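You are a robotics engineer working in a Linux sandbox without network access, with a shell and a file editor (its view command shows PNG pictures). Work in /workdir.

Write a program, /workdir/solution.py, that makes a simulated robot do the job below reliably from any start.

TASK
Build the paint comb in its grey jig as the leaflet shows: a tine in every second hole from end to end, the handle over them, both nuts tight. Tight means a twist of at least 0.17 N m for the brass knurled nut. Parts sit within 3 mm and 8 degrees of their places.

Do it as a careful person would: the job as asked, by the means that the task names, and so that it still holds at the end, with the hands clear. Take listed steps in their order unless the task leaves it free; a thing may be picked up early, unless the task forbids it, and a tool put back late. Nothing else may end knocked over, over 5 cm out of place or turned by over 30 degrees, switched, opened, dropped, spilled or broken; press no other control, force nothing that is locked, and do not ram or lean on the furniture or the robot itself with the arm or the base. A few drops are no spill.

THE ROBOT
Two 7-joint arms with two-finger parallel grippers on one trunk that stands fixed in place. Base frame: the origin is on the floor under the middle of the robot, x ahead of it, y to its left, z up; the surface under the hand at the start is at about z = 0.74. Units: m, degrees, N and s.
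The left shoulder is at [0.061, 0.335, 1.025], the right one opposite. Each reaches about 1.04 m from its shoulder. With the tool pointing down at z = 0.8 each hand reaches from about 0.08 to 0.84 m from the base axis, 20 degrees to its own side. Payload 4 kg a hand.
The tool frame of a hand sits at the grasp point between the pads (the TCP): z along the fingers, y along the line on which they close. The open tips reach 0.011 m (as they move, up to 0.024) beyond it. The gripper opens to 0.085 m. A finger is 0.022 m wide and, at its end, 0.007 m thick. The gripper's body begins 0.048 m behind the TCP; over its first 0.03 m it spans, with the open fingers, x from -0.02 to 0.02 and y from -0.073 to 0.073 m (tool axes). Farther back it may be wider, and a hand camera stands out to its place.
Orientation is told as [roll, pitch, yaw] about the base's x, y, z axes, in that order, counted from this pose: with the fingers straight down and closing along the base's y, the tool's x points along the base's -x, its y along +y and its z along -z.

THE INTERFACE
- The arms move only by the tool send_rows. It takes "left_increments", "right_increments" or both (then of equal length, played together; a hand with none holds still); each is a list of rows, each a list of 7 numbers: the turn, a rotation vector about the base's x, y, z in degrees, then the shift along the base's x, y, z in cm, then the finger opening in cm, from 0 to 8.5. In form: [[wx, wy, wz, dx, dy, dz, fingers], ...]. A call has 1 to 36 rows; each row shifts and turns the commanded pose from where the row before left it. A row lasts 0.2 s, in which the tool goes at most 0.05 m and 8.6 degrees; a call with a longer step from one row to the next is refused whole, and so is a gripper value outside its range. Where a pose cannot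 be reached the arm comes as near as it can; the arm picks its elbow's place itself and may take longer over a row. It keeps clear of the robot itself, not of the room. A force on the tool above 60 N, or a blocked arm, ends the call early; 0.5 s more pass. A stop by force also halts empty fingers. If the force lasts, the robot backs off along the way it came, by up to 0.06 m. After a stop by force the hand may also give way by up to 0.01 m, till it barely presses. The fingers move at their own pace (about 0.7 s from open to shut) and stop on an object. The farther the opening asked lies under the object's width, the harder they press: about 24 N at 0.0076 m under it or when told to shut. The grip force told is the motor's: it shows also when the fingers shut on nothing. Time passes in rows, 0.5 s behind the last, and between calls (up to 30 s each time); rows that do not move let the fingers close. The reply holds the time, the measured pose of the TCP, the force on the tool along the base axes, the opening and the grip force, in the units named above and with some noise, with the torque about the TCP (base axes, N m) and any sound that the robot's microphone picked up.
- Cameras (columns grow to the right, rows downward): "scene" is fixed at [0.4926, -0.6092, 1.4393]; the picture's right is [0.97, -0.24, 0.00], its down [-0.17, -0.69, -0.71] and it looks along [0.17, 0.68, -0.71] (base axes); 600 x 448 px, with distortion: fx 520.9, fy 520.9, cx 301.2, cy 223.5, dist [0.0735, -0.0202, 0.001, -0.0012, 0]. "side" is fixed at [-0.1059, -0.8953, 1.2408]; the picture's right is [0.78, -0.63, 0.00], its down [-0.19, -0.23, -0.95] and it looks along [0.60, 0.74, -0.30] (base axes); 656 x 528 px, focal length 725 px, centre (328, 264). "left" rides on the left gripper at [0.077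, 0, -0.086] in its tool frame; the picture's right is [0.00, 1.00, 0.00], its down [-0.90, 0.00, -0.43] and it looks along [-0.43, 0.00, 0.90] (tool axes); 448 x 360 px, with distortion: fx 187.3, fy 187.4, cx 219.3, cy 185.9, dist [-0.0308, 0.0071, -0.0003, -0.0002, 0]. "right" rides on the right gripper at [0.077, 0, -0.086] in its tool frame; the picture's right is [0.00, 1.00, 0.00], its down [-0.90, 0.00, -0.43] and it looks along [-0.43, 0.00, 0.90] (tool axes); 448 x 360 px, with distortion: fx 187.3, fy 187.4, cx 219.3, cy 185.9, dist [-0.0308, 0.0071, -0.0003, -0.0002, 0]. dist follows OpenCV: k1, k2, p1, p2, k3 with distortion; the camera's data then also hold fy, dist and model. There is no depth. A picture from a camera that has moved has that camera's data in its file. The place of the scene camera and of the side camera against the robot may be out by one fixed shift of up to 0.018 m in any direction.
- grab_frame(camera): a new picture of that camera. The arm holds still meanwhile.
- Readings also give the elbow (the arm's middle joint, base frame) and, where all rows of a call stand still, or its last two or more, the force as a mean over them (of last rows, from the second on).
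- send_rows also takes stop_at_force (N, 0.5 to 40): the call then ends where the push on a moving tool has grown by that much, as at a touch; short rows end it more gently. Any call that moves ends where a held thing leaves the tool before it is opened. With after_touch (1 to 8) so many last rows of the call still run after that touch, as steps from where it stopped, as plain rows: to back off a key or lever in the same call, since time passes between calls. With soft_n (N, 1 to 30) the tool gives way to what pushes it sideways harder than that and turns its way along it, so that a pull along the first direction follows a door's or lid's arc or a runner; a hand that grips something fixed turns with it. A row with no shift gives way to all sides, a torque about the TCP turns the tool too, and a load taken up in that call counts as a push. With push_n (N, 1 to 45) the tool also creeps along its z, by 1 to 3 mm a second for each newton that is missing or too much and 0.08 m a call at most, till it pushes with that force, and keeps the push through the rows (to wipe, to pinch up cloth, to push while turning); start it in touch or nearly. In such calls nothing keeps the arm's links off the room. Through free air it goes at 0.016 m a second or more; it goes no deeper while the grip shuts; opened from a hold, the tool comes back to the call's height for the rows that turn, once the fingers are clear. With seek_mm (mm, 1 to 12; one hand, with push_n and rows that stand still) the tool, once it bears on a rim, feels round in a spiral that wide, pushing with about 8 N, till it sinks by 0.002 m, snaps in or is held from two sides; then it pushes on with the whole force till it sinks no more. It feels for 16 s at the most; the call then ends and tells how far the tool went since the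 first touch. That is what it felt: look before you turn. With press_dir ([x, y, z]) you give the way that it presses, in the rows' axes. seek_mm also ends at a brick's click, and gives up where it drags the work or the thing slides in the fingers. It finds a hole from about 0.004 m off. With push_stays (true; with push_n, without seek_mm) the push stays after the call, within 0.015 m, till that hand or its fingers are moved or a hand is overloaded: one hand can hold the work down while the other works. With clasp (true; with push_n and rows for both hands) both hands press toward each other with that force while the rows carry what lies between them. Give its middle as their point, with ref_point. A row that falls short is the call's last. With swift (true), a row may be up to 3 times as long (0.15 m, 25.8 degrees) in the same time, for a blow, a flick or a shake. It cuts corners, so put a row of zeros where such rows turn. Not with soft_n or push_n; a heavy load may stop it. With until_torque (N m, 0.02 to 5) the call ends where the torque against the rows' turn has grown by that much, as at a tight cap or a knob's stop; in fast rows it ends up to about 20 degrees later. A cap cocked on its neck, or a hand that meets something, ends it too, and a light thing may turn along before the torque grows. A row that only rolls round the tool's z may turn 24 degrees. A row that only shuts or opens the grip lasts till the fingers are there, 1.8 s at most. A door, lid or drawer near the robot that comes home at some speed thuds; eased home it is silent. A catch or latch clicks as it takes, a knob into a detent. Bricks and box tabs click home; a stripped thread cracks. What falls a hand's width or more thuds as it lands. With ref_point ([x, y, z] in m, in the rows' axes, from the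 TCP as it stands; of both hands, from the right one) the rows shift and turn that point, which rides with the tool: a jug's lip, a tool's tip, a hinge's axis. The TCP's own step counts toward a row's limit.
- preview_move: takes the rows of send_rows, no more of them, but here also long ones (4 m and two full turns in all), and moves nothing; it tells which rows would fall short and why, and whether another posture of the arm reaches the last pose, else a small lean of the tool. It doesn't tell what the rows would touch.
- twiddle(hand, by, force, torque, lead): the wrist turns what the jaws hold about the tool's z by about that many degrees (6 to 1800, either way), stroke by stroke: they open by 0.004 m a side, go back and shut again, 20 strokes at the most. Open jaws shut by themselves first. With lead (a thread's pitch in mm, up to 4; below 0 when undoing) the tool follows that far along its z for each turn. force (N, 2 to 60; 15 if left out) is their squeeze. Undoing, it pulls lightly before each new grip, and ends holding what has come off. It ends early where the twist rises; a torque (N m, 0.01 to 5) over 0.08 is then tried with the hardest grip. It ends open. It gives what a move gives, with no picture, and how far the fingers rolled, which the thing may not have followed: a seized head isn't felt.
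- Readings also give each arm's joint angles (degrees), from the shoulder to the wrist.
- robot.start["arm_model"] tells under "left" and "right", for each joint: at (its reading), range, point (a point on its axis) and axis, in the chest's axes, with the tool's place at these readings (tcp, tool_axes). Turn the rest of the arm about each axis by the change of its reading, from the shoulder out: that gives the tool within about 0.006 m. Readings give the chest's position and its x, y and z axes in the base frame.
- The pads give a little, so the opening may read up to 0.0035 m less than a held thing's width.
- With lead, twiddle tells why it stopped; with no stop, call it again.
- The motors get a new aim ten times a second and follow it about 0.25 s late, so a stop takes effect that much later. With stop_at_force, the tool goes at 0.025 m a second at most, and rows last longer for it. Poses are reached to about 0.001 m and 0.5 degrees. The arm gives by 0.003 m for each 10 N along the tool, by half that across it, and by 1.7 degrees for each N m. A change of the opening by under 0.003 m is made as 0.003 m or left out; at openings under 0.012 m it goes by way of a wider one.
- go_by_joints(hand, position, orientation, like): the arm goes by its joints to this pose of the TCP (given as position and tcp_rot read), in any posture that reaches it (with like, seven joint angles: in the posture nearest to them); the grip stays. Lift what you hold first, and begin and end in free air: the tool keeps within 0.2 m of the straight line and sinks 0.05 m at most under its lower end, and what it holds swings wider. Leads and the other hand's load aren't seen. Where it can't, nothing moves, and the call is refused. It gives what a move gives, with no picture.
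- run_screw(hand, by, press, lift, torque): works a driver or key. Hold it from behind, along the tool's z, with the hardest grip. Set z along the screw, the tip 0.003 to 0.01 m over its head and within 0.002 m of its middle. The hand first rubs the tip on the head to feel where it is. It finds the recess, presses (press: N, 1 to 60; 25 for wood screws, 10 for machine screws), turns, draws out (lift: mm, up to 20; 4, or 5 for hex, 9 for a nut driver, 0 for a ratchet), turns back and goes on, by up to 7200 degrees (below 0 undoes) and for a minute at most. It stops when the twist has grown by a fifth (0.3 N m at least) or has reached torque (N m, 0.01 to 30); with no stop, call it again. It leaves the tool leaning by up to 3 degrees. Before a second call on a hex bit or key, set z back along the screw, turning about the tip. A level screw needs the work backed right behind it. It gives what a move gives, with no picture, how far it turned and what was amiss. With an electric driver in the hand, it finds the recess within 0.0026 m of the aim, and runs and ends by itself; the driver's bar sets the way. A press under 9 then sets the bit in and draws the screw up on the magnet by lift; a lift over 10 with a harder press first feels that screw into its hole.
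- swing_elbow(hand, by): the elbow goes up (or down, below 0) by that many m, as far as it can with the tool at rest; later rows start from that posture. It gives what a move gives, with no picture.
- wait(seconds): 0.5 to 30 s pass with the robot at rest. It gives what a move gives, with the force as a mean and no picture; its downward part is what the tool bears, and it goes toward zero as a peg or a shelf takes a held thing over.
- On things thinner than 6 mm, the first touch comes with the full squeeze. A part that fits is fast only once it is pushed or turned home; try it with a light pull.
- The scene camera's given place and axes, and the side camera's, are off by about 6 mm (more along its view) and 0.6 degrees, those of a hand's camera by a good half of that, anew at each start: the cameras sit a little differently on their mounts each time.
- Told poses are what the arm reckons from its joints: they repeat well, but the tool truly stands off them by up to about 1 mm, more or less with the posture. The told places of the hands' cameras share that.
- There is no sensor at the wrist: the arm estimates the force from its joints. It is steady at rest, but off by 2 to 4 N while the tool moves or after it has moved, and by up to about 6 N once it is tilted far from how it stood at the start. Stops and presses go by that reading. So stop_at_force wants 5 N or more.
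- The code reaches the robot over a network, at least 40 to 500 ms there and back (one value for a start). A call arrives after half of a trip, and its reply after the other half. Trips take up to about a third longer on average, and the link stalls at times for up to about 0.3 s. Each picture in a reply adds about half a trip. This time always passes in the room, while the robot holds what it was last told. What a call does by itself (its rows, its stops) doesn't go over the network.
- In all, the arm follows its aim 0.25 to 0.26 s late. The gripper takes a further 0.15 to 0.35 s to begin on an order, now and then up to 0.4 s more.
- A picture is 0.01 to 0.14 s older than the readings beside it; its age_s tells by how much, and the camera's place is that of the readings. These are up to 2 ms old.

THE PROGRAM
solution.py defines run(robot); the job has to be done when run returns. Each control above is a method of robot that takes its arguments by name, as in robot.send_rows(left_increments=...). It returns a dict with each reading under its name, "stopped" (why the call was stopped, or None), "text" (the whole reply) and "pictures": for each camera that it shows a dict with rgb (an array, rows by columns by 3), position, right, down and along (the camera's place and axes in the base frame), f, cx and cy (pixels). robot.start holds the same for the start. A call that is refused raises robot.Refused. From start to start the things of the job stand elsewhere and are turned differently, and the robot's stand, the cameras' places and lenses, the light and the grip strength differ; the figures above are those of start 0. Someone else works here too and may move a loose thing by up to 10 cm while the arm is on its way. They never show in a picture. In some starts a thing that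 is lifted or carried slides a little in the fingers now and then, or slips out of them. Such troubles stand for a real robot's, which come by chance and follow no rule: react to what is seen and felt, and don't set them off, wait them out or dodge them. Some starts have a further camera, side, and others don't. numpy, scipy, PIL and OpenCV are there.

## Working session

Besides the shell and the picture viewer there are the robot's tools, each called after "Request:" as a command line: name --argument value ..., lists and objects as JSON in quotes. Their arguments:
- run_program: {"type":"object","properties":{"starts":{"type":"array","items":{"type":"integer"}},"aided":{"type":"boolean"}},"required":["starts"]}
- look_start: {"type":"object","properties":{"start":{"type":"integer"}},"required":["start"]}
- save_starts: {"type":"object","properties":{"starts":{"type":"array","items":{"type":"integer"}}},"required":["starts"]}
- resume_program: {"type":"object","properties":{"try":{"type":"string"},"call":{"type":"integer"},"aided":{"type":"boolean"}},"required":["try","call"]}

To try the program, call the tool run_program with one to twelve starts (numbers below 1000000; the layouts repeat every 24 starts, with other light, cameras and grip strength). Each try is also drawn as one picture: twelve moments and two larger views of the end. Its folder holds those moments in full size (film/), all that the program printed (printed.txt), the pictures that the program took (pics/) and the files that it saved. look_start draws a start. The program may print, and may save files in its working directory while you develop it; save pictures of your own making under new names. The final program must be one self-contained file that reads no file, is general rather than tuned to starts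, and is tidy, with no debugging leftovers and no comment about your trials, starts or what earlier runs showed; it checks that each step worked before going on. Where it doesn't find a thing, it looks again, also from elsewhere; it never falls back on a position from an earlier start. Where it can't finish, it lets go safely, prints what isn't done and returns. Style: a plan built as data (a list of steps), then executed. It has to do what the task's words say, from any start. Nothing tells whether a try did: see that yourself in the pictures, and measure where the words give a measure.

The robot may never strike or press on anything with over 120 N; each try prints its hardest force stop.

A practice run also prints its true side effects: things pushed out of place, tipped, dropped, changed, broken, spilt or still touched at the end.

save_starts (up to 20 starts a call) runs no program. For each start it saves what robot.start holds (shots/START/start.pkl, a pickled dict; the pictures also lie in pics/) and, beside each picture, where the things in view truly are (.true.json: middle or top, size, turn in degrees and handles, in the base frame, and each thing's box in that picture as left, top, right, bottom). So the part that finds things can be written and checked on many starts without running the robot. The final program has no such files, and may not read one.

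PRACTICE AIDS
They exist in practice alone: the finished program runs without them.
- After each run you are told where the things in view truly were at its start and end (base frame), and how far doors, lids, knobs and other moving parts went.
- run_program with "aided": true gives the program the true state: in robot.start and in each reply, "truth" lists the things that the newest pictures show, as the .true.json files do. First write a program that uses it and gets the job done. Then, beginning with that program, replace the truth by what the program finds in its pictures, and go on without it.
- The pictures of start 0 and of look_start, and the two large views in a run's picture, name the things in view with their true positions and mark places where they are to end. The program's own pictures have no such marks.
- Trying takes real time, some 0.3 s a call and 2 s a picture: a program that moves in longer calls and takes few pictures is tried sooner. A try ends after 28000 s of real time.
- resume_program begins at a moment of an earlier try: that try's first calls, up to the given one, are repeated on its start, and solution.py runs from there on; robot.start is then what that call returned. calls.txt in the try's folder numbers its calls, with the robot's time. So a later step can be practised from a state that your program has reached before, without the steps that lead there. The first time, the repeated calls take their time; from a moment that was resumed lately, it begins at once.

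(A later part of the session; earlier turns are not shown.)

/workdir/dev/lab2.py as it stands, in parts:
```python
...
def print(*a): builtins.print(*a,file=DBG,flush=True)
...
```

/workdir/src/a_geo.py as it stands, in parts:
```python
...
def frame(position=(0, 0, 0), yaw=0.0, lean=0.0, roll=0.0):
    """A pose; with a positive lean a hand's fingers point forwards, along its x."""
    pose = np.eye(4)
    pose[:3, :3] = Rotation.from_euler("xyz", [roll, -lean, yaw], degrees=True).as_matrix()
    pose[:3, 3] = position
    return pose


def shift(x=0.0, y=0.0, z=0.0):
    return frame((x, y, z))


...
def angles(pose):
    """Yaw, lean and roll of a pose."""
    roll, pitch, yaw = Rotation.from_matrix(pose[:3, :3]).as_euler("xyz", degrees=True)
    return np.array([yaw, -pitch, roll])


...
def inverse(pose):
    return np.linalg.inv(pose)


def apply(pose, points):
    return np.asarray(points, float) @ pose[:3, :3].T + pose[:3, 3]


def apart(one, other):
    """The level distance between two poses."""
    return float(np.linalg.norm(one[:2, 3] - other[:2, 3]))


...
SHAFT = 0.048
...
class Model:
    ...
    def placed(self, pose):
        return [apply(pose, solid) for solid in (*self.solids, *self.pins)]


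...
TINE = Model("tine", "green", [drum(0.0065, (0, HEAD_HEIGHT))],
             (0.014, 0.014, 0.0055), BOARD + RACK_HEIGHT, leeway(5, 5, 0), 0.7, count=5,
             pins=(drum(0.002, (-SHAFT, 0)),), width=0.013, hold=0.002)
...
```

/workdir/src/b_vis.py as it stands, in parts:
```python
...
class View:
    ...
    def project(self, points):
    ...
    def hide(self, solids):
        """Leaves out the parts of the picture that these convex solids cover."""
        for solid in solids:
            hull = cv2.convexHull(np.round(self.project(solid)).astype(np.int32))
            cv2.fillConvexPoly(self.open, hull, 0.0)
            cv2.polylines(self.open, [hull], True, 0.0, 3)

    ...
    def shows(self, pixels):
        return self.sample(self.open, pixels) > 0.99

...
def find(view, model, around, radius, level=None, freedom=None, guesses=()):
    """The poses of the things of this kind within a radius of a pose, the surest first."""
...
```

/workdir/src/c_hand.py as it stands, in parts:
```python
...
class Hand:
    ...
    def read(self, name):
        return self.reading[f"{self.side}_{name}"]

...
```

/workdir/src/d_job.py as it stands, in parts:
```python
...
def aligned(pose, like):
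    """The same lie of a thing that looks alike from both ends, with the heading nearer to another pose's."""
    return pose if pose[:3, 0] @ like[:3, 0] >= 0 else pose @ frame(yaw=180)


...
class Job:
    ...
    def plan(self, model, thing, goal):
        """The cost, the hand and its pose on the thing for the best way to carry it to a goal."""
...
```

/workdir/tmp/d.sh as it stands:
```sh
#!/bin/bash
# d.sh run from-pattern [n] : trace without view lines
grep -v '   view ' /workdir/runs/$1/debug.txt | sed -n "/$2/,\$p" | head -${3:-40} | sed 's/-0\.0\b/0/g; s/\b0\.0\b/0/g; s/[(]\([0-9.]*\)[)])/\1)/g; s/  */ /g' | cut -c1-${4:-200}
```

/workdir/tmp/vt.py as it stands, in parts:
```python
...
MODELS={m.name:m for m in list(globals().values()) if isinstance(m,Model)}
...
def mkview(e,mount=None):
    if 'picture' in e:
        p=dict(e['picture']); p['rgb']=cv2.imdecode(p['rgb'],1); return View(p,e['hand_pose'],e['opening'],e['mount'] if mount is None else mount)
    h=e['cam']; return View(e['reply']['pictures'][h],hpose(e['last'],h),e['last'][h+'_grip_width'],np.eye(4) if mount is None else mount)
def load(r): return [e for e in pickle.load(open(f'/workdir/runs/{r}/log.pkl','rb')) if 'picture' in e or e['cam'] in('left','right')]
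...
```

View /workdir/tmp/a.png

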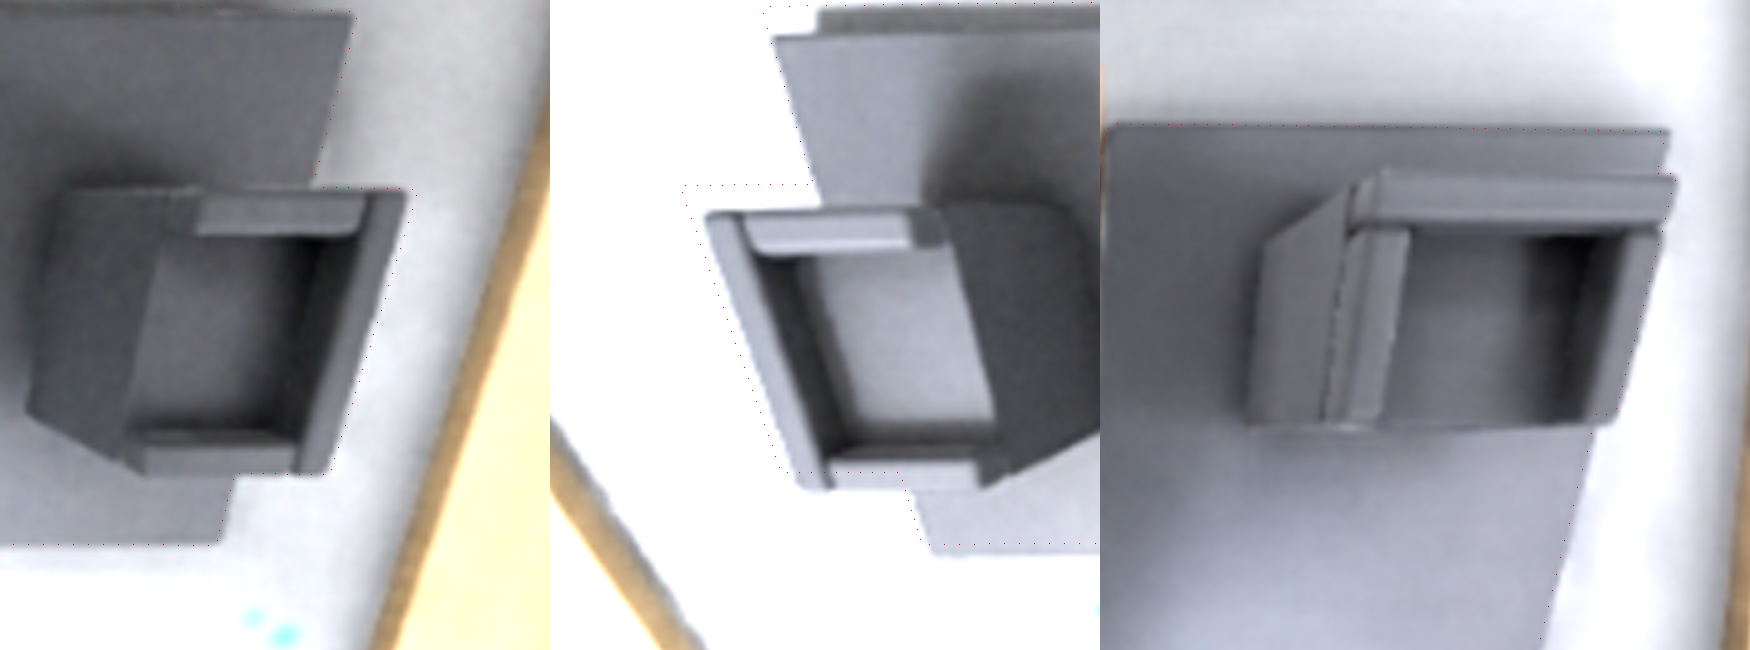

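```bash
cd /workdir && f(){ tmp/d.sh $1 "$2" $3 400 | sed 's/ F \[[^]]*\] Tz [-0-9.]*//; s/ j7 [-0-9.]*//; s/stopped in row/STOP/' | cut -c1-${4:-150}; }; f 018_start3 'STEP 6' 66; echo; f 018_start6 'aim bar' 16
```

```text
 42.7 #25 STEP 6 lay the bar in the jig
 42.7 #25 plan bar (612.0 321.4 748.3|168.7 -2.0 0) 0.5 left (611.0 321.6 776.5|168.7 -2.0 0)
 47.6 #26 l 19 (612.0 322.3 869.2|168.5 -1.9 0.1) e[1.0 0.3 -0.8 0 0.1 0.1] w 0.0421 0.2 
 47.6 #27 find bar [((612.0 321.7 749.6|168.7 -0.2 0), 0.93)]
 49.4 #28 l 4 (613.0 322.8 822.1|168.5 0.1 0.2) e[1.0 0.8 -0.9 0 0.1 0.2] w 0.0421 0 
 50.7 #29 l 3 (611.8 321.6 822.4|168.5 0.1 0.2) e[-0.2 -0.4 -0.6 0 0.1 0.2] w 0.0421 0 
 53.8 #30 l 12 (611.5 321.7 777.2|168.5 0.1 0.2) e[-0.5 -0.3 -0.8 0 0.1 0.2] w 0.0421 0 6 
 53.8 #31 at bar (612.3 321.3 749.6|168.6 -0.2 0) 0.96 off (-0.8 0.3 0.6|0.1 -0.3 -0.2)
 55.5 #32 l 1 (611.8 321.8 777.7|168.6 0.1 0.2) e[-0.2 -0.2 -0.3 0.1 0.1 0.2] w 0.0281 36.1 
 55.5 #33 held bar (0.6 0.8 -0.6|0 0.4 0) 0.97 abs (-0.1 0.8 -28.7|-0.1 0.1 -0.2)
 57.3 #34 l 4 (612.1 321.8 812.3|168.5 0.1 0.2) e[0.1 -0.2 -0.7 0 0.1 0.2] w 0.0281 35.7 
 61.2 #35 l 16 (619.7 95.9 864.6|96.5 -0.1 0) e[-0.3 -0.1 -0.4 0 -0.1 0] w 0.0281 35.8 
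 61.2 #36 held bar (-0.1 -1.3 -0.3|0 0.1 0) 1.0 abs (-0.2 -0.5 -29.0|-0.1 0.1 -0.2)
 61.2 #36 find jig [((624.7 43.9 740.0|6.8 0 0), 0.69), ((613.5 42.6 740.0|6.8 0 0), 0.42), ((624.7 43.9 740.0|6.8 0 0), 0.68)]
 64.9 #37 l 13 (625.0 42.9 858.8|-173.1 0 0.2) e[0 -0.1 -1.2 -0.1 0 0.2] w 0.0281 35.4 
 66.2 #38 l 3 (625.6 42.8 836.7|-173.2 0 0.2) e[0.6 -0.2 -1.3 -0.2 0 0.2] w 0.0281 36.7 
 66.2 #39 held bar (0.4 1.4 0.2|0.1 0 0) 1.0 abs (0.3 0.9 -28.8|0 0.2 -0.2)
 66.2 #39 probe (1.6 0 0|-0.1 0 0) 0.6705329153605001
 67.7 #40 l 3 (625.1 44.4 836.8|-173.2 0 0.2) e[0.1 -0.6 -1.2 -0.2 0 0.2] w 0.0281 36.4 
 67.7 #40 aim bar 0 off (-0.2 0.5 16.0|0 0.2 0)
 70.2 #41 l 9 (625.3 45.3 823.6|-173.2 0.1 0.2) e[0.3 0.3 -1.4 -0.2 0.1 0.2] w 0.0281 36.1 6 
 72.2 #42 l 5 (625.5 45.3 820.8|-173.2 0.1 0.2) e[0.5 0.3 4.8 -0.2 0.1 0.2] w 0.0281 35.5 8 ["STOP 5 (left hand): the force on the tool changed by as 
 73.9 #43 l 3 (625.5 45.2 820.8|-173.2 0.1 0.2) e[0.5 0.2 4.8 -0.2 0.1 0.2] w 0.0281 35.9 8 ["STOP 3 (left hand): the force on the tool changed by as 
 73.9 #43 sunk bar 0
 74.7 #44 l 1 (625.2 45.0 821.4|-173.2 0 0.2) e[0.2 0 -0.6 -0.2 0 0.2] w 0.0281 35.8 
 76.5 #45 l 1 (625.3 45.0 821.6|-173.2 0 0.2) e[0.3 0 -0.4 -0.2 0 0.2] w 0.0363 0 
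 77.6 #46 l 2 (624.8 45.1 851.6|-173.2 0 0.2) e[-0.2 0.1 -0.4 -0.2 0 0.2] w 0.0363 0 
 81.3 #47 l 15 (630.9 -5.4 929.7|-83.2 -0.1 0.2) e[-0.1 0.6 -0.3 -0.2 -0.1 0.2] w 0.0363 0 
 81.3 #48 find jig [((624.3 44.0 740.0|6.6 0 0), 0.95)]
 81.3 #48 sits bar (0.6 0.5 -0.4|0.3 0.2 0) 0.88
 81.3 #48 STEP 7 drop a tine into hole 1
 81.3 #48 plan tine (528.7 -155.2 799.0|0 0 0) 0.6 left (528.7 -155.2 825.8|135.0 0 0)
 86.5 #49 l 21 (528.4 -155.4 870.8|134.8 0.1 0.1) e[-0.6 -0.4 -0.2 -0.2 0.1 0.1] w 0.0276 0.1 
 86.5 #50 find tine [((529.0 -155.1 799.0|0 0 0), 0.87), ((628.3 -155.1 799.0|0 0 0), 1.0), ((578.8 -155.3 799.0|0 0 0), 1.0), ((529.0 -155.1 799.0|0 
 87.9 #51 l 2 (528.5 -155.3 871.0|134.8 0.1 0.1) e[-0.5 -0.3 0 -0.2 0.1 0.1] w 0.0276 0 
 91.0 #52 l 12 (528.6 -155.5 825.3|134.8 0.2 0.1) e[-0.4 -0.5 -0.7 -0.2 0.2 0.1] w 0.0276 0.1 6 
 91.0 #53 at tine (529.0 -155.4 799.0|0 0 0) 0.94 off (-0.2 -0.3 0.5|0.2 -0.2 -0.1)
 92.7 #54 l 1 (528.8 -155.4 825.8|134.8 0.1 0.1) e[-0.2 -0.4 -0.2 -0.2 0.1 0.1] w 0.0124 31.6 
 92.7 #55 held tine (-0.8 0.2 0|0 0 0) 0.36 abs (-1.0 0.2 -26.8|0.2 -0.1 -0.1)
 95.0 #56 l 6 (528.5 -155.2 881.5|134.8 0.1 0.1) e[-0.5 -0.2 -0.5 -0.2 0.1 0.1] w 0.0124 31.9 
 98.1 #57 l 12 (553.9 35.8 920.6|-173.5 -0.1 0.1) e[-0.1 -0.2 -0.4 0 -0.1 0.1] w 0.0124 31.6 
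 98.1 #58 held tine (0.7 0.5 0|0 0 0) 0.62 abs (-0.3 0.7 -26.8|0.2 -0.1 -0.1)
 98.1 #58 find bar [((625.1 44.5 792.0|6.9 0 0), 0.75), ((625.1 44.5 792.0|6.9 0 0), 0.75), ((607.8 42.4 792.0|6.9 0 0), 0.7), ((642.5 46.6 792.0|6.9 
 99.9 #59 l 3 (554.5 36.8 912.3|-173.6 -0.1 0.2) e[-0.5 -0.2 -0.7 -0.1 -0.1 0.2] w 0.0124 31.9 
 101.1 #60 l 3 (554.7 37.3 890.3|-173.6 -0.1 0.1) e[-0.3 0.3 -0.7 -0.1 -0.1 0.1] w 0.0124 31.8 
 101.1 #61 held tine (0.3 0.9 0|0 0 0) 0.62 abs (0 1.5 -26.8|0.2 -0.1 -0.1)
 102.7 #62 l 3 (555.6 37.5 890.4|-173.6 -0.1 0.1) e[-0.4 -0.5 -0.6 -0.1 -0.1 0.1] w 0.0124 32.0 
 102.7 #62 aim tine 0 off (-0.2 0.2 55.6|-0.3 -0.2 0)
 105.2 #63 l 9 (555.9 37.9 877.3|-173.5 -0.1 0.2) e[-0.1 -0.1 -0.7 0 -0.1 0.2] w 0.0124 32.2 6 
 107.8 #64 l 10 (555.8 38.1 838.6|-173.6 -0.1 0.2) e[-0.2 0.1 -0.4 -0.1 -0.1 0.2] w 0.0124 31.3 8 
 109.8 #65 l 5 (556.2 38.0 834.8|-173.5 -0.1 0.2) e[0.2 0 4.8 0 -0.1 0.2] w 0.0124 31.7 8 ["STOP 5 (left hand): the force on the tool changed by as mu
 111.4 #66 l 3 (556.3 37.9 834.8|-173.6 -0.1 0.2) e[0.3 -0.1 4.8 -0.1 -0.1 0.2] w 0.0124 32.0 8 ["STOP 3 (left hand): the force on the tool changed by
 111.4 #66 sunk tine 0
 112.3 #67 l 1 (556.5 37.9 836.0|-173.6 -0.1 0.1) e[0.5 -0.1 0 -0.1 -0.1 0.1] w 0.0124 31.6 
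 113.5 #68 l 1 (556.6 37.8 836.1|-173.6 -0.1 0.2) e[0.6 -0.2 0.1 -0.1 -0.1 0.2] w 0.0205 0 
 114.7 #69 l 2 (556.3 37.5 866.0|-173.6 -0.1 0.2) e[0.3 -0.5 0 -0.1 -0.1 0.2] w 0.0205 0.1 
 115.9 #70 l 3 (556.0 36.4 899.9|-173.6 -0.1 0.2) e[0 0.4 -0.1 -0.1 -0.1 0.2] w 0.0205 0.1 
 115.9 #71 find bar [((624.9 44.8 792.0|6.6 0 0), 0.78), ((624.9 44.8 792.0|6.6 0 0), 0.78), ((607.6 42.7 792.0|6.7 0 0), 0.58), ((642.3 46.8 792.0|6.
 117.6 #72 l 3 (572.6 39.3 899.5|-173.6 -0.1 0.1) e[-0.4 0.3 -0.5 -0.1 -0.1 0.1] w 0.0205 0 
 117.6 #73 find bar [((642.6 46.9 792.0|6.7 0 0), 0.85)]
 117.6 #73 sits tine (-16.5 0.4 0|0 0 0) 1.0
 117.6 #73 SETBACK drop a tine into hole 1 the tine is not in its seat
 117.6 #73 plan tine (556.7 37.2 808.0|6.7 0 0) 3.9 left (556.7 37.2 834.8|-173.3 0 0)
 119.2 #74 l 3 (557.0 37.1 880.8|-173.6 -0.1 0.2) e[0 0.1 0.8 -0.1 -0.1 0.2] w 0.0276 0 
 119.2 #75 find tine [((556.4 37.1 808.0|6.7 0 0), 1.0), ((556.4 37.1 808.0|0 0 0), 1.0)]
 120.8 #76 l 3 (555.9 36.8 880.9|-173.6 -0.1 0.2) e[-0.1 -0.2 0.9 -0.1 -0.1 0.2] w 0.0276 0 

 61.5 #40 aim bar 0 off (-0.1 -0.4 17.1|-0.4 -0.1 -0.2)
 63.9 #41 l 9 (631.7 75.4 830.7|-148.8 -0.5 -0.2) e[0.7 0.4 4.7 -0.3 0 -0.2] w 0.028 24.3 6 ["STOP 9 (left hand): the force on the tool changed by as 
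 65.7 #42 l 4 (631.3 76.1 830.3|-148.4 -0.7 0) e[0.3 1.1 4.3 0.1 -0.2 0] w 0.028 23.4 6 ["STOP 4 (left hand): the force on the tool changed by as much
 65.7 #42 sunk bar 8.7
 66.5 #43 l 1 (630.2 75.2 834.0|-148.4 -0.6 0) e[-0.8 -0.8 0 0.1 -0.1 0] w 0.028 23.0 
 67.7 #44 l 3 (632.7 75.6 835.0|-148.4 -0.6 0) e[-0.3 -0.4 0 0.1 -0.1 0] w 0.028 23.2 
 67.7 #44 aim bar 1 off (-1.6 0.1 13.4|0 -0.3 0)
 69.5 #45 l 6 (632.7 75.2 830.8|-148.4 -0.5 0.1) e[-0.3 -0.8 4.8 0.1 0 0.1] w 0.028 23.4 6 ["STOP 6 (left hand): the force on the tool changed by as m
 71.1 #46 l 4 (632.6 75.4 830.8|-148.4 -0.6 0) e[-0.4 -0.6 4.8 0.1 -0.1 0] w 0.028 23.2 6 ["STOP 4 (left hand): the force on the tool changed by as mu
 71.1 #46 sunk bar 9.2
 71.9 #47 l 1 (632.8 75.6 834.6|-148.4 -0.6 0) e[-0.2 0.6 -0.4 0.1 -0.1 0] w 0.028 23.7 
 73.2 #48 l 3 (629.8 74.6 834.2|-148.4 -0.6 0) e[-0.2 0.6 -0.8 0.1 -0.1 0] w 0.028 23.4 
 73.2 #48 aim bar 2 off (1.4 -0.6 12.6|0 -0.3 0)
 74.9 #49 l 6 (630.0 74.6 830.4|-148.5 -0.7 0.1) e[0 0.6 4.4 0 -0.2 0.1] w 0.028 23.1 6 ["STOP 6 (left hand): the force on the tool changed by as much
 76.3 #50 l 3 (630.0 74.4 830.4|-148.6 -0.7 0) e[0 0.4 4.4 -0.1 -0.2 0] w 0.028 23.2 6 ["STOP 3 (left hand): the force on the tool changed by as much 
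 76.3 #50 sunk bar 8.8
```

```bash
cd /workdir && cat > tmp/ev.py <<'E'
# ev.py model runs-glob [v] : finder against truth on logged views
exec(open('/workdir/tmp/vt.py').read())
import os; from multiprocessing import Pool
cv2.setNumThreads(1)
NAME={'jig':'grey comb jig','bar':'drilled comb bar','handle':'teal comb handle','tine':'green-headed tine','nut':'brass knurled nut'}
def tpose(m,t): return frame((*t['centre'][:2],t['foot_top_z'][0]+(SHAFT if m is TINE else 0)),t['yaw'])
def side(e): return round(e['picture']['f'],3),round(e['picture']['cx'],3)
def views(r):
    L=load(r); M={side(e):e['mount'] for e in L}; seen=set()
    if os.path.exists(f'/workdir/tmp/mounts/{r}.pkl'): M.update(pickle.load(open(f'/workdir/tmp/mounts/{r}.pkl','rb')))
    for i,e in enumerate(L):
        key=(*np.round(e['hand_pose'][:3,3]/.015),round(angles(e['hand_pose'])[0]/10),round(e['opening']*200))
        if key in seen or not e['truth'] or np.allclose(M[side(e)],np.eye(4)): continue
        seen.add(key); v=mkview(e,M[side(e)]); held=None
        if e['items'] and e['items'][0][0] in MODELS and apart(e['items'][0][1],e['hand_pose'])<.03 and abs(e['opening']-MODELS[e['items'][0][0]].width)<.002:
            held=MODELS[e['items'][0][0]]; v.hide(held.placed(e['items'][0][1]))
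        yield i,e,v,held
def one(r):
    m=MODELS[sys.argv[1]]; out=[]
    for i,e,v,held in views(r):
        if held is m: continue
        T=[tpose(m,t) for t in e['truth'] if t['name']==NAME[m.name] and t['tilt']==0]
        for J in T[:1]:
            vis=v.shows(v.project(apply(J,[(x,0,m.plan[2]) for x in np.linspace(-m.plan[0]/2,m.plan[0]/2,9)]))); d=apply(v.to_camera,J[:3,3])
            if vis.mean()<.6 or not(vis[0] and vis[-1]) or apart(J,v.camera)>.33: continue
            v.items=[]; t0=time.time(); S=find(v,m,J@shift(.02,.03),.2,J[2,3]); dt=time.time()-t0
            its=sorted(v.items,key=lambda x:-float(x[2])); good=[x for x in its if apart(x[1],J)<.008]; bad=[x for x in its if min(apart(x[1],K) for K in T)>=.008]
            o=inverse(J)@aligned(good[0][1],J) if good else np.eye(4)*np.nan
            out.append((r,i,np.linalg.norm(d),apart(J,v.camera),float(good[0][2]) if good else 0,float(bad[0][2]) if bad else 0,*(o[:3,3]*1e3),*(angles(o)[:2] if good else (np.nan,np.nan)),dt))
    return out
if __name__=='__main__':
    R=[os.path.basename(p) for p in sorted(glob.glob('/workdir/runs/'+sys.argv[2]))]
    O=sum(Pool(2).map(one,R),[]); A=np.array([o[2:] for o in O]); m=MODELS[sys.argv[1]]
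    for lo,hi in((0,.2),(.2,.3),(.3,.6)):
        B=A[(A[:,0]>=lo)&(A[:,0]<hi)]
        if len(B): print(f'd {lo}-{hi} n={len(B)} score p10/50',np.percentile(B[:,2],[10,50]),'miss',(B[:,2]<m.least_score).sum(),'false',(B[:,3]>m.least_score).sum(),'|err| p50',np.nanmedian(abs(B[:,4:9]),0),'p90',np.nanpercentile(abs(B[:,4:9]),90,0),'t%.2f'%B[:,9].mean())
    bad=[o for o in O if o[4]<m.least_score or o[5]>m.least_score or (max(abs(o[6]),abs(o[7]))>2.5 and o[3]<.15)]
    for o in bad[:int(sys.argv[3]) if len(sys.argv)>3 else 0]: print(o[0],o[1],np.array(o[2:11]))
E
for m in jig bar handle; do echo $m; python tmp/ev.py $m '018*'; done
```

```text
jig
d 0.2-0.3 n=28 score p10/50 [0.   0.35] miss 22 false 0 |err| p50 [1.33 2.16 0.   0.73 0.  ] p90 [5.52 2.69 0.   1.2  0.  ] t0.12
d 0.3-0.6 n=51 score p10/50 [0.   0.85] miss 14 false 2 |err| p50 [1.43 1.59 0.   0.32 0.  ] p90 [4.25 3.49 0.   0.75 0.  ] t0.12
bar
d 0.2-0.3 n=41 score p10/50 [0.85 0.92] miss 0 false 37 |err| p50 [0.51 0.82 0.91 0.38 0.3 ] p90 [2.23 1.9  3.7  0.67 0.96] t0.14
d 0.3-0.6 n=33 score p10/50 [0.38 0.51] miss 20 false 6 |err| p50 [1.06 0.74 3.67 0.39 0.7 ] p90 [4.18 3.49 8.75 0.83 1.93] t0.12
handle
d 0.2-0.3 n=9 score p10/50 [0.88 0.97] miss 0 false 2 |err| p50 [1.01 0.39 0.45 0.4  0.8 ] p90 [1.97 1.06 1.83 0.61 1.26] t0.12
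d 0.3-0.6 n=11 score p10/50 [0.8  0.92] miss 0 false 0 |err| p50 [0.62 1.   2.8  0.69 1.38] p90 [1.64 2.84 4.72 1.54 2.  ] t0.12
```

```bash
cd /workdir && ls && wc -l src/*.py && cat src/a_geo.py
```

```text
build.py
dev
pics
runs
shots
solution.py
src
start0
tmp
  208 src/a_geo.py
  293 src/b_vis.py
  191 src/c_hand.py
  483 src/d_job.py
 1175 total
"""Builds the paint comb in its jig: the bar, five tines, the handle and two nuts.

Poses are 4 x 4 matrices in the base frame, lengths are in metres and angles in degrees.
The frame of a hand sits at the TCP, with z towards the wrist, y along the line on which
the fingers close and x away from the camera. The frame of a thing sits under its middle,
with x along its length; that of a tine sits under its head.
"""
import copy
from dataclasses import dataclass
from functools import lru_cache

import cv2
import numpy as np
from scipy import fft
from scipy.spatial import ConvexHull
from scipy.spatial.transform import Rotation


# ------------------------------------------------------------------ geometry

def frame(position=(0, 0, 0), yaw=0.0, lean=0.0, roll=0.0):
    """A pose; with a positive lean a hand's fingers point forwards, along its x."""
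    pose = np.eye(4)
    pose[:3, :3] = Rotation.from_euler("xyz", [roll, -lean, yaw], degrees=True).as_matrix()
    pose[:3, 3] = position
    return pose


def shift(x=0.0, y=0.0, z=0.0):
    return frame((x, y, z))


def raised(pose, height):
    return shift(z=height) @ pose


def angles(pose):
    """Yaw, lean and roll of a pose."""
    roll, pitch, yaw = Rotation.from_matrix(pose[:3, :3]).as_euler("xyz", degrees=True)
    return np.array([yaw, -pitch, roll])


def nudge(step):
    """The small motion given by a shift and a rotation vector in radians."""
    pose = np.eye(4)
    pose[:3, :3] = cv2.Rodrigues(np.array(step[3:], float))[0]
    pose[:3, 3] = step[:3]
    return pose


def inverse(pose):
    return np.linalg.inv(pose)


def apply(pose, points):
    return np.asarray(points, float) @ pose[:3, :3].T + pose[:3, 3]


def apart(one, other):
    """The level distance between two poses."""
    return float(np.linalg.norm(one[:2, 3] - other[:2, 3]))


def tilt(pose):
    return float(np.degrees(np.arccos(np.clip(pose[2, 2], -1, 1))))


def wrap(angle, period=360.0):
    return (angle + period / 2) % period - period / 2


def leeway(x, y, z, roll=0.0, lean=0.0, yaw=0.0):
    """How far a pose may be out along and about its own axes, in millimetres and degrees."""
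    return np.r_[np.array([x, y, z]) / 1000, np.radians([roll, lean, yaw])]


def ramp(value, low, high):
    return np.clip((value - low) / (high - low), 0, 1)


def box(xs, ys, zs):
    return np.array([(x, y, z) for x in xs for y in ys for z in zs], float)


def drum(radius, zs, x=0.0):
    turn = np.linspace(0, 2 * np.pi, 20, endpoint=False)
    return np.array([(x + radius * np.cos(a), radius * np.sin(a), z) for a in turn for z in zs])


def span(half):
    return -half, half


# ------------------------------------------------------------------ the things

TABLE = 0.740
BOARD = TABLE + 0.009
RACK_HEIGHT = 0.050
POCKET_FLOOR = 0.052          # over the table
POCKET_DEPTH = 0.009
BAR_HEIGHT = 0.016
HOLE_PITCH = 0.0175
STUD_PLACES = (-0.094, 0.094)
STUD_HEIGHT = 0.031
SHAFT = 0.048
HEAD_HEIGHT = 0.011
PLATE_HEIGHT = 0.019          # of the handle, where the nuts bear
NUT_HEIGHT = 0.011
THREAD_PITCH = 0.001
THREAD_LENGTH = 0.006         # from where a nut first rests down to the handle


@dataclass(frozen=True, eq=False)
class Model:
    name: str
    tint: str                 # the colour class of its surface
    solids: list              # convex pieces, as their corners
    plan: tuple               # length and width seen from above, and the height of that outline
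    level: float              # the height at which it is looked for
    freedom: np.ndarray       # how far it may be from a first guess
    least_score: float
    count: int = 1
    pins: tuple = ()          # thin steel parts, which its silhouette leaves out
    holes: tuple = ()
    width: float = 0.0        # between the fingers
    hold: float = 0.0         # the height at which the fingertips end

    @property
    def is_round(self):
        return self.plan[0] == self.plan[1]

    def placed(self, pose):
        return [apply(pose, solid) for solid in (*self.solids, *self.pins)]


JIG = Model("jig", "dark",
            [box(span(0.135), span(0.05), (0, 0.010))]
            + [box((s * 0.0875, s * 0.117), span(0.0205), (0.010, POCKET_FLOOR + POCKET_DEPTH)) for s in (-1, 1)],
            (0.27, 0.10, 0.010), TABLE, leeway(10, 10, 0, 0, 0, 4), 0.6)
BAR = Model("bar", "beech", [box(span(0.11), span(0.014), (0, BAR_HEIGHT))],
            (0.22, 0.030, 0.012), BOARD, leeway(10, 10, 5, 0, 1.5, 4), 0.55,
            pins=tuple(drum(0.003, (BAR_HEIGHT, BAR_HEIGHT + STUD_HEIGHT), x) for x in STUD_PLACES),
            holes=tuple((k * HOLE_PITCH, 0, BAR_HEIGHT) for k in range(-4, 5)), width=0.028, hold=0.004)
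HANDLE = Model("handle", "teal",
               [box(span(0.11), span(0.014), (HEAD_HEIGHT, PLATE_HEIGHT)),
                box(span(0.042), span(0.008), (PLATE_HEIGHT, 0.0445))]
               + [box((s * 0.082, s * 0.11), span(0.014), (0, HEAD_HEIGHT)) for s in (-1, 1)],
               (0.22, 0.030, 0.017), BOARD, leeway(10, 10, 5, 0, 1.5, 4), 0.55, width=0.018, hold=0.023)
RACK = Model("rack", "beech", [box(span(0.11), span(0.011), (0, RACK_HEIGHT))],
             (0.22, 0.030, 0.040), BOARD, leeway(10, 10, 0, 0, 0, 4), 0.5)
TINE = Model("tine", "green", [drum(0.0065, (0, HEAD_HEIGHT))],
             (0.014, 0.014, 0.0055), BOARD + RACK_HEIGHT, leeway(5, 5, 0), 0.7, count=5,
             pins=(drum(0.002, (-SHAFT, 0)),), width=0.013, hold=0.002)
NUT = Model("nut", "brass", [drum(0.0123, (0, NUT_HEIGHT))],
            (0.026, 0.026, 0.0055), BOARD, leeway(5, 5, 0), 0.75, count=2, width=0.0245, hold=0.002)


# ------------------------------------------------------------------ the gripper

def fingertip(opening):
    """How far the fingertips reach beyond the TCP."""
    return np.sqrt(0.0568 ** 2 - (opening / 2 - 0.00545) ** 2) - 0.032


def finger_solids(opening):
    """The fingers and their links, as convex pieces in the frame of the hand."""
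    tip, half = -fingertip(opening), opening / 2
    solids = [box(span(0.02), span(0.04), (0.055, 0.08))]
    for s in (-1, 1):
        pad = box(span(0.011), (s * half, s * (half + 0.007)), (tip, tip + 0.038))
        back = box(span(0.008), (s * (half + 0.007), s * (half + 0.018)), (tip + 0.014, tip + 0.05))
        joint = box(span(0.0195), (s * (half + 0.003), s * (half + 0.016)), (tip + 0.044, tip + 0.06))
        link = box(span(0.014), (s * (half + 0.016), s * (half + 0.036)), (tip + 0.046, tip + 0.06))
        knuckle = box(span(0.0195), (s * 0.010, s * (0.045 + half / 2)), (0.066, 0.08))
        solids += [np.vstack([pad, back]), np.vstack([joint, link, knuckle])]
    return solids


@lru_cache
def gripper_faces(opening):
    body = box(span(0.045), span(0.045), (0.08, 0.25))
    camera = box((-0.105, -0.04), span(0.045), (0.072, 0.125))
    return [np.unique(ConvexHull(solid).equations.round(6), axis=0)
            for solid in finger_solids(opening) + [body, camera]]


def clearance(hand_pose, opening, points):
    """The distance from the gripper to the nearest of the points."""
    local = apply(inverse(hand_pose), points)
    return min((local @ faces[:, :3].T + faces[:, 3]).max(1).min(initial=1.0) for faces in gripper_faces(opening))


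def filling(model, pose):
    """Points that fill a thing."""
    points = []
    for solid in (*model.solids, *model.pins):
        low, high = solid.min(0), solid.max(0)
        points.append(box(*(np.linspace(a, b, int((b - a) / 0.012) + 2) for a, b in zip(low, high))))
    return apply(pose, np.vstack(points))


def grasp(model, lean):
    """The pose of a leaning hand on a thing, in the thing's frame; the pads' lower corners do the holding."""
    along = 0.008 * np.clip(lean / 25, -1, 1)
    height = model.hold + (0.011 - abs(along)) * abs(np.sin(np.radians(lean)))
    return frame((0, 0, height), lean=lean) @ shift(along, 0, fingertip(model.width))
```

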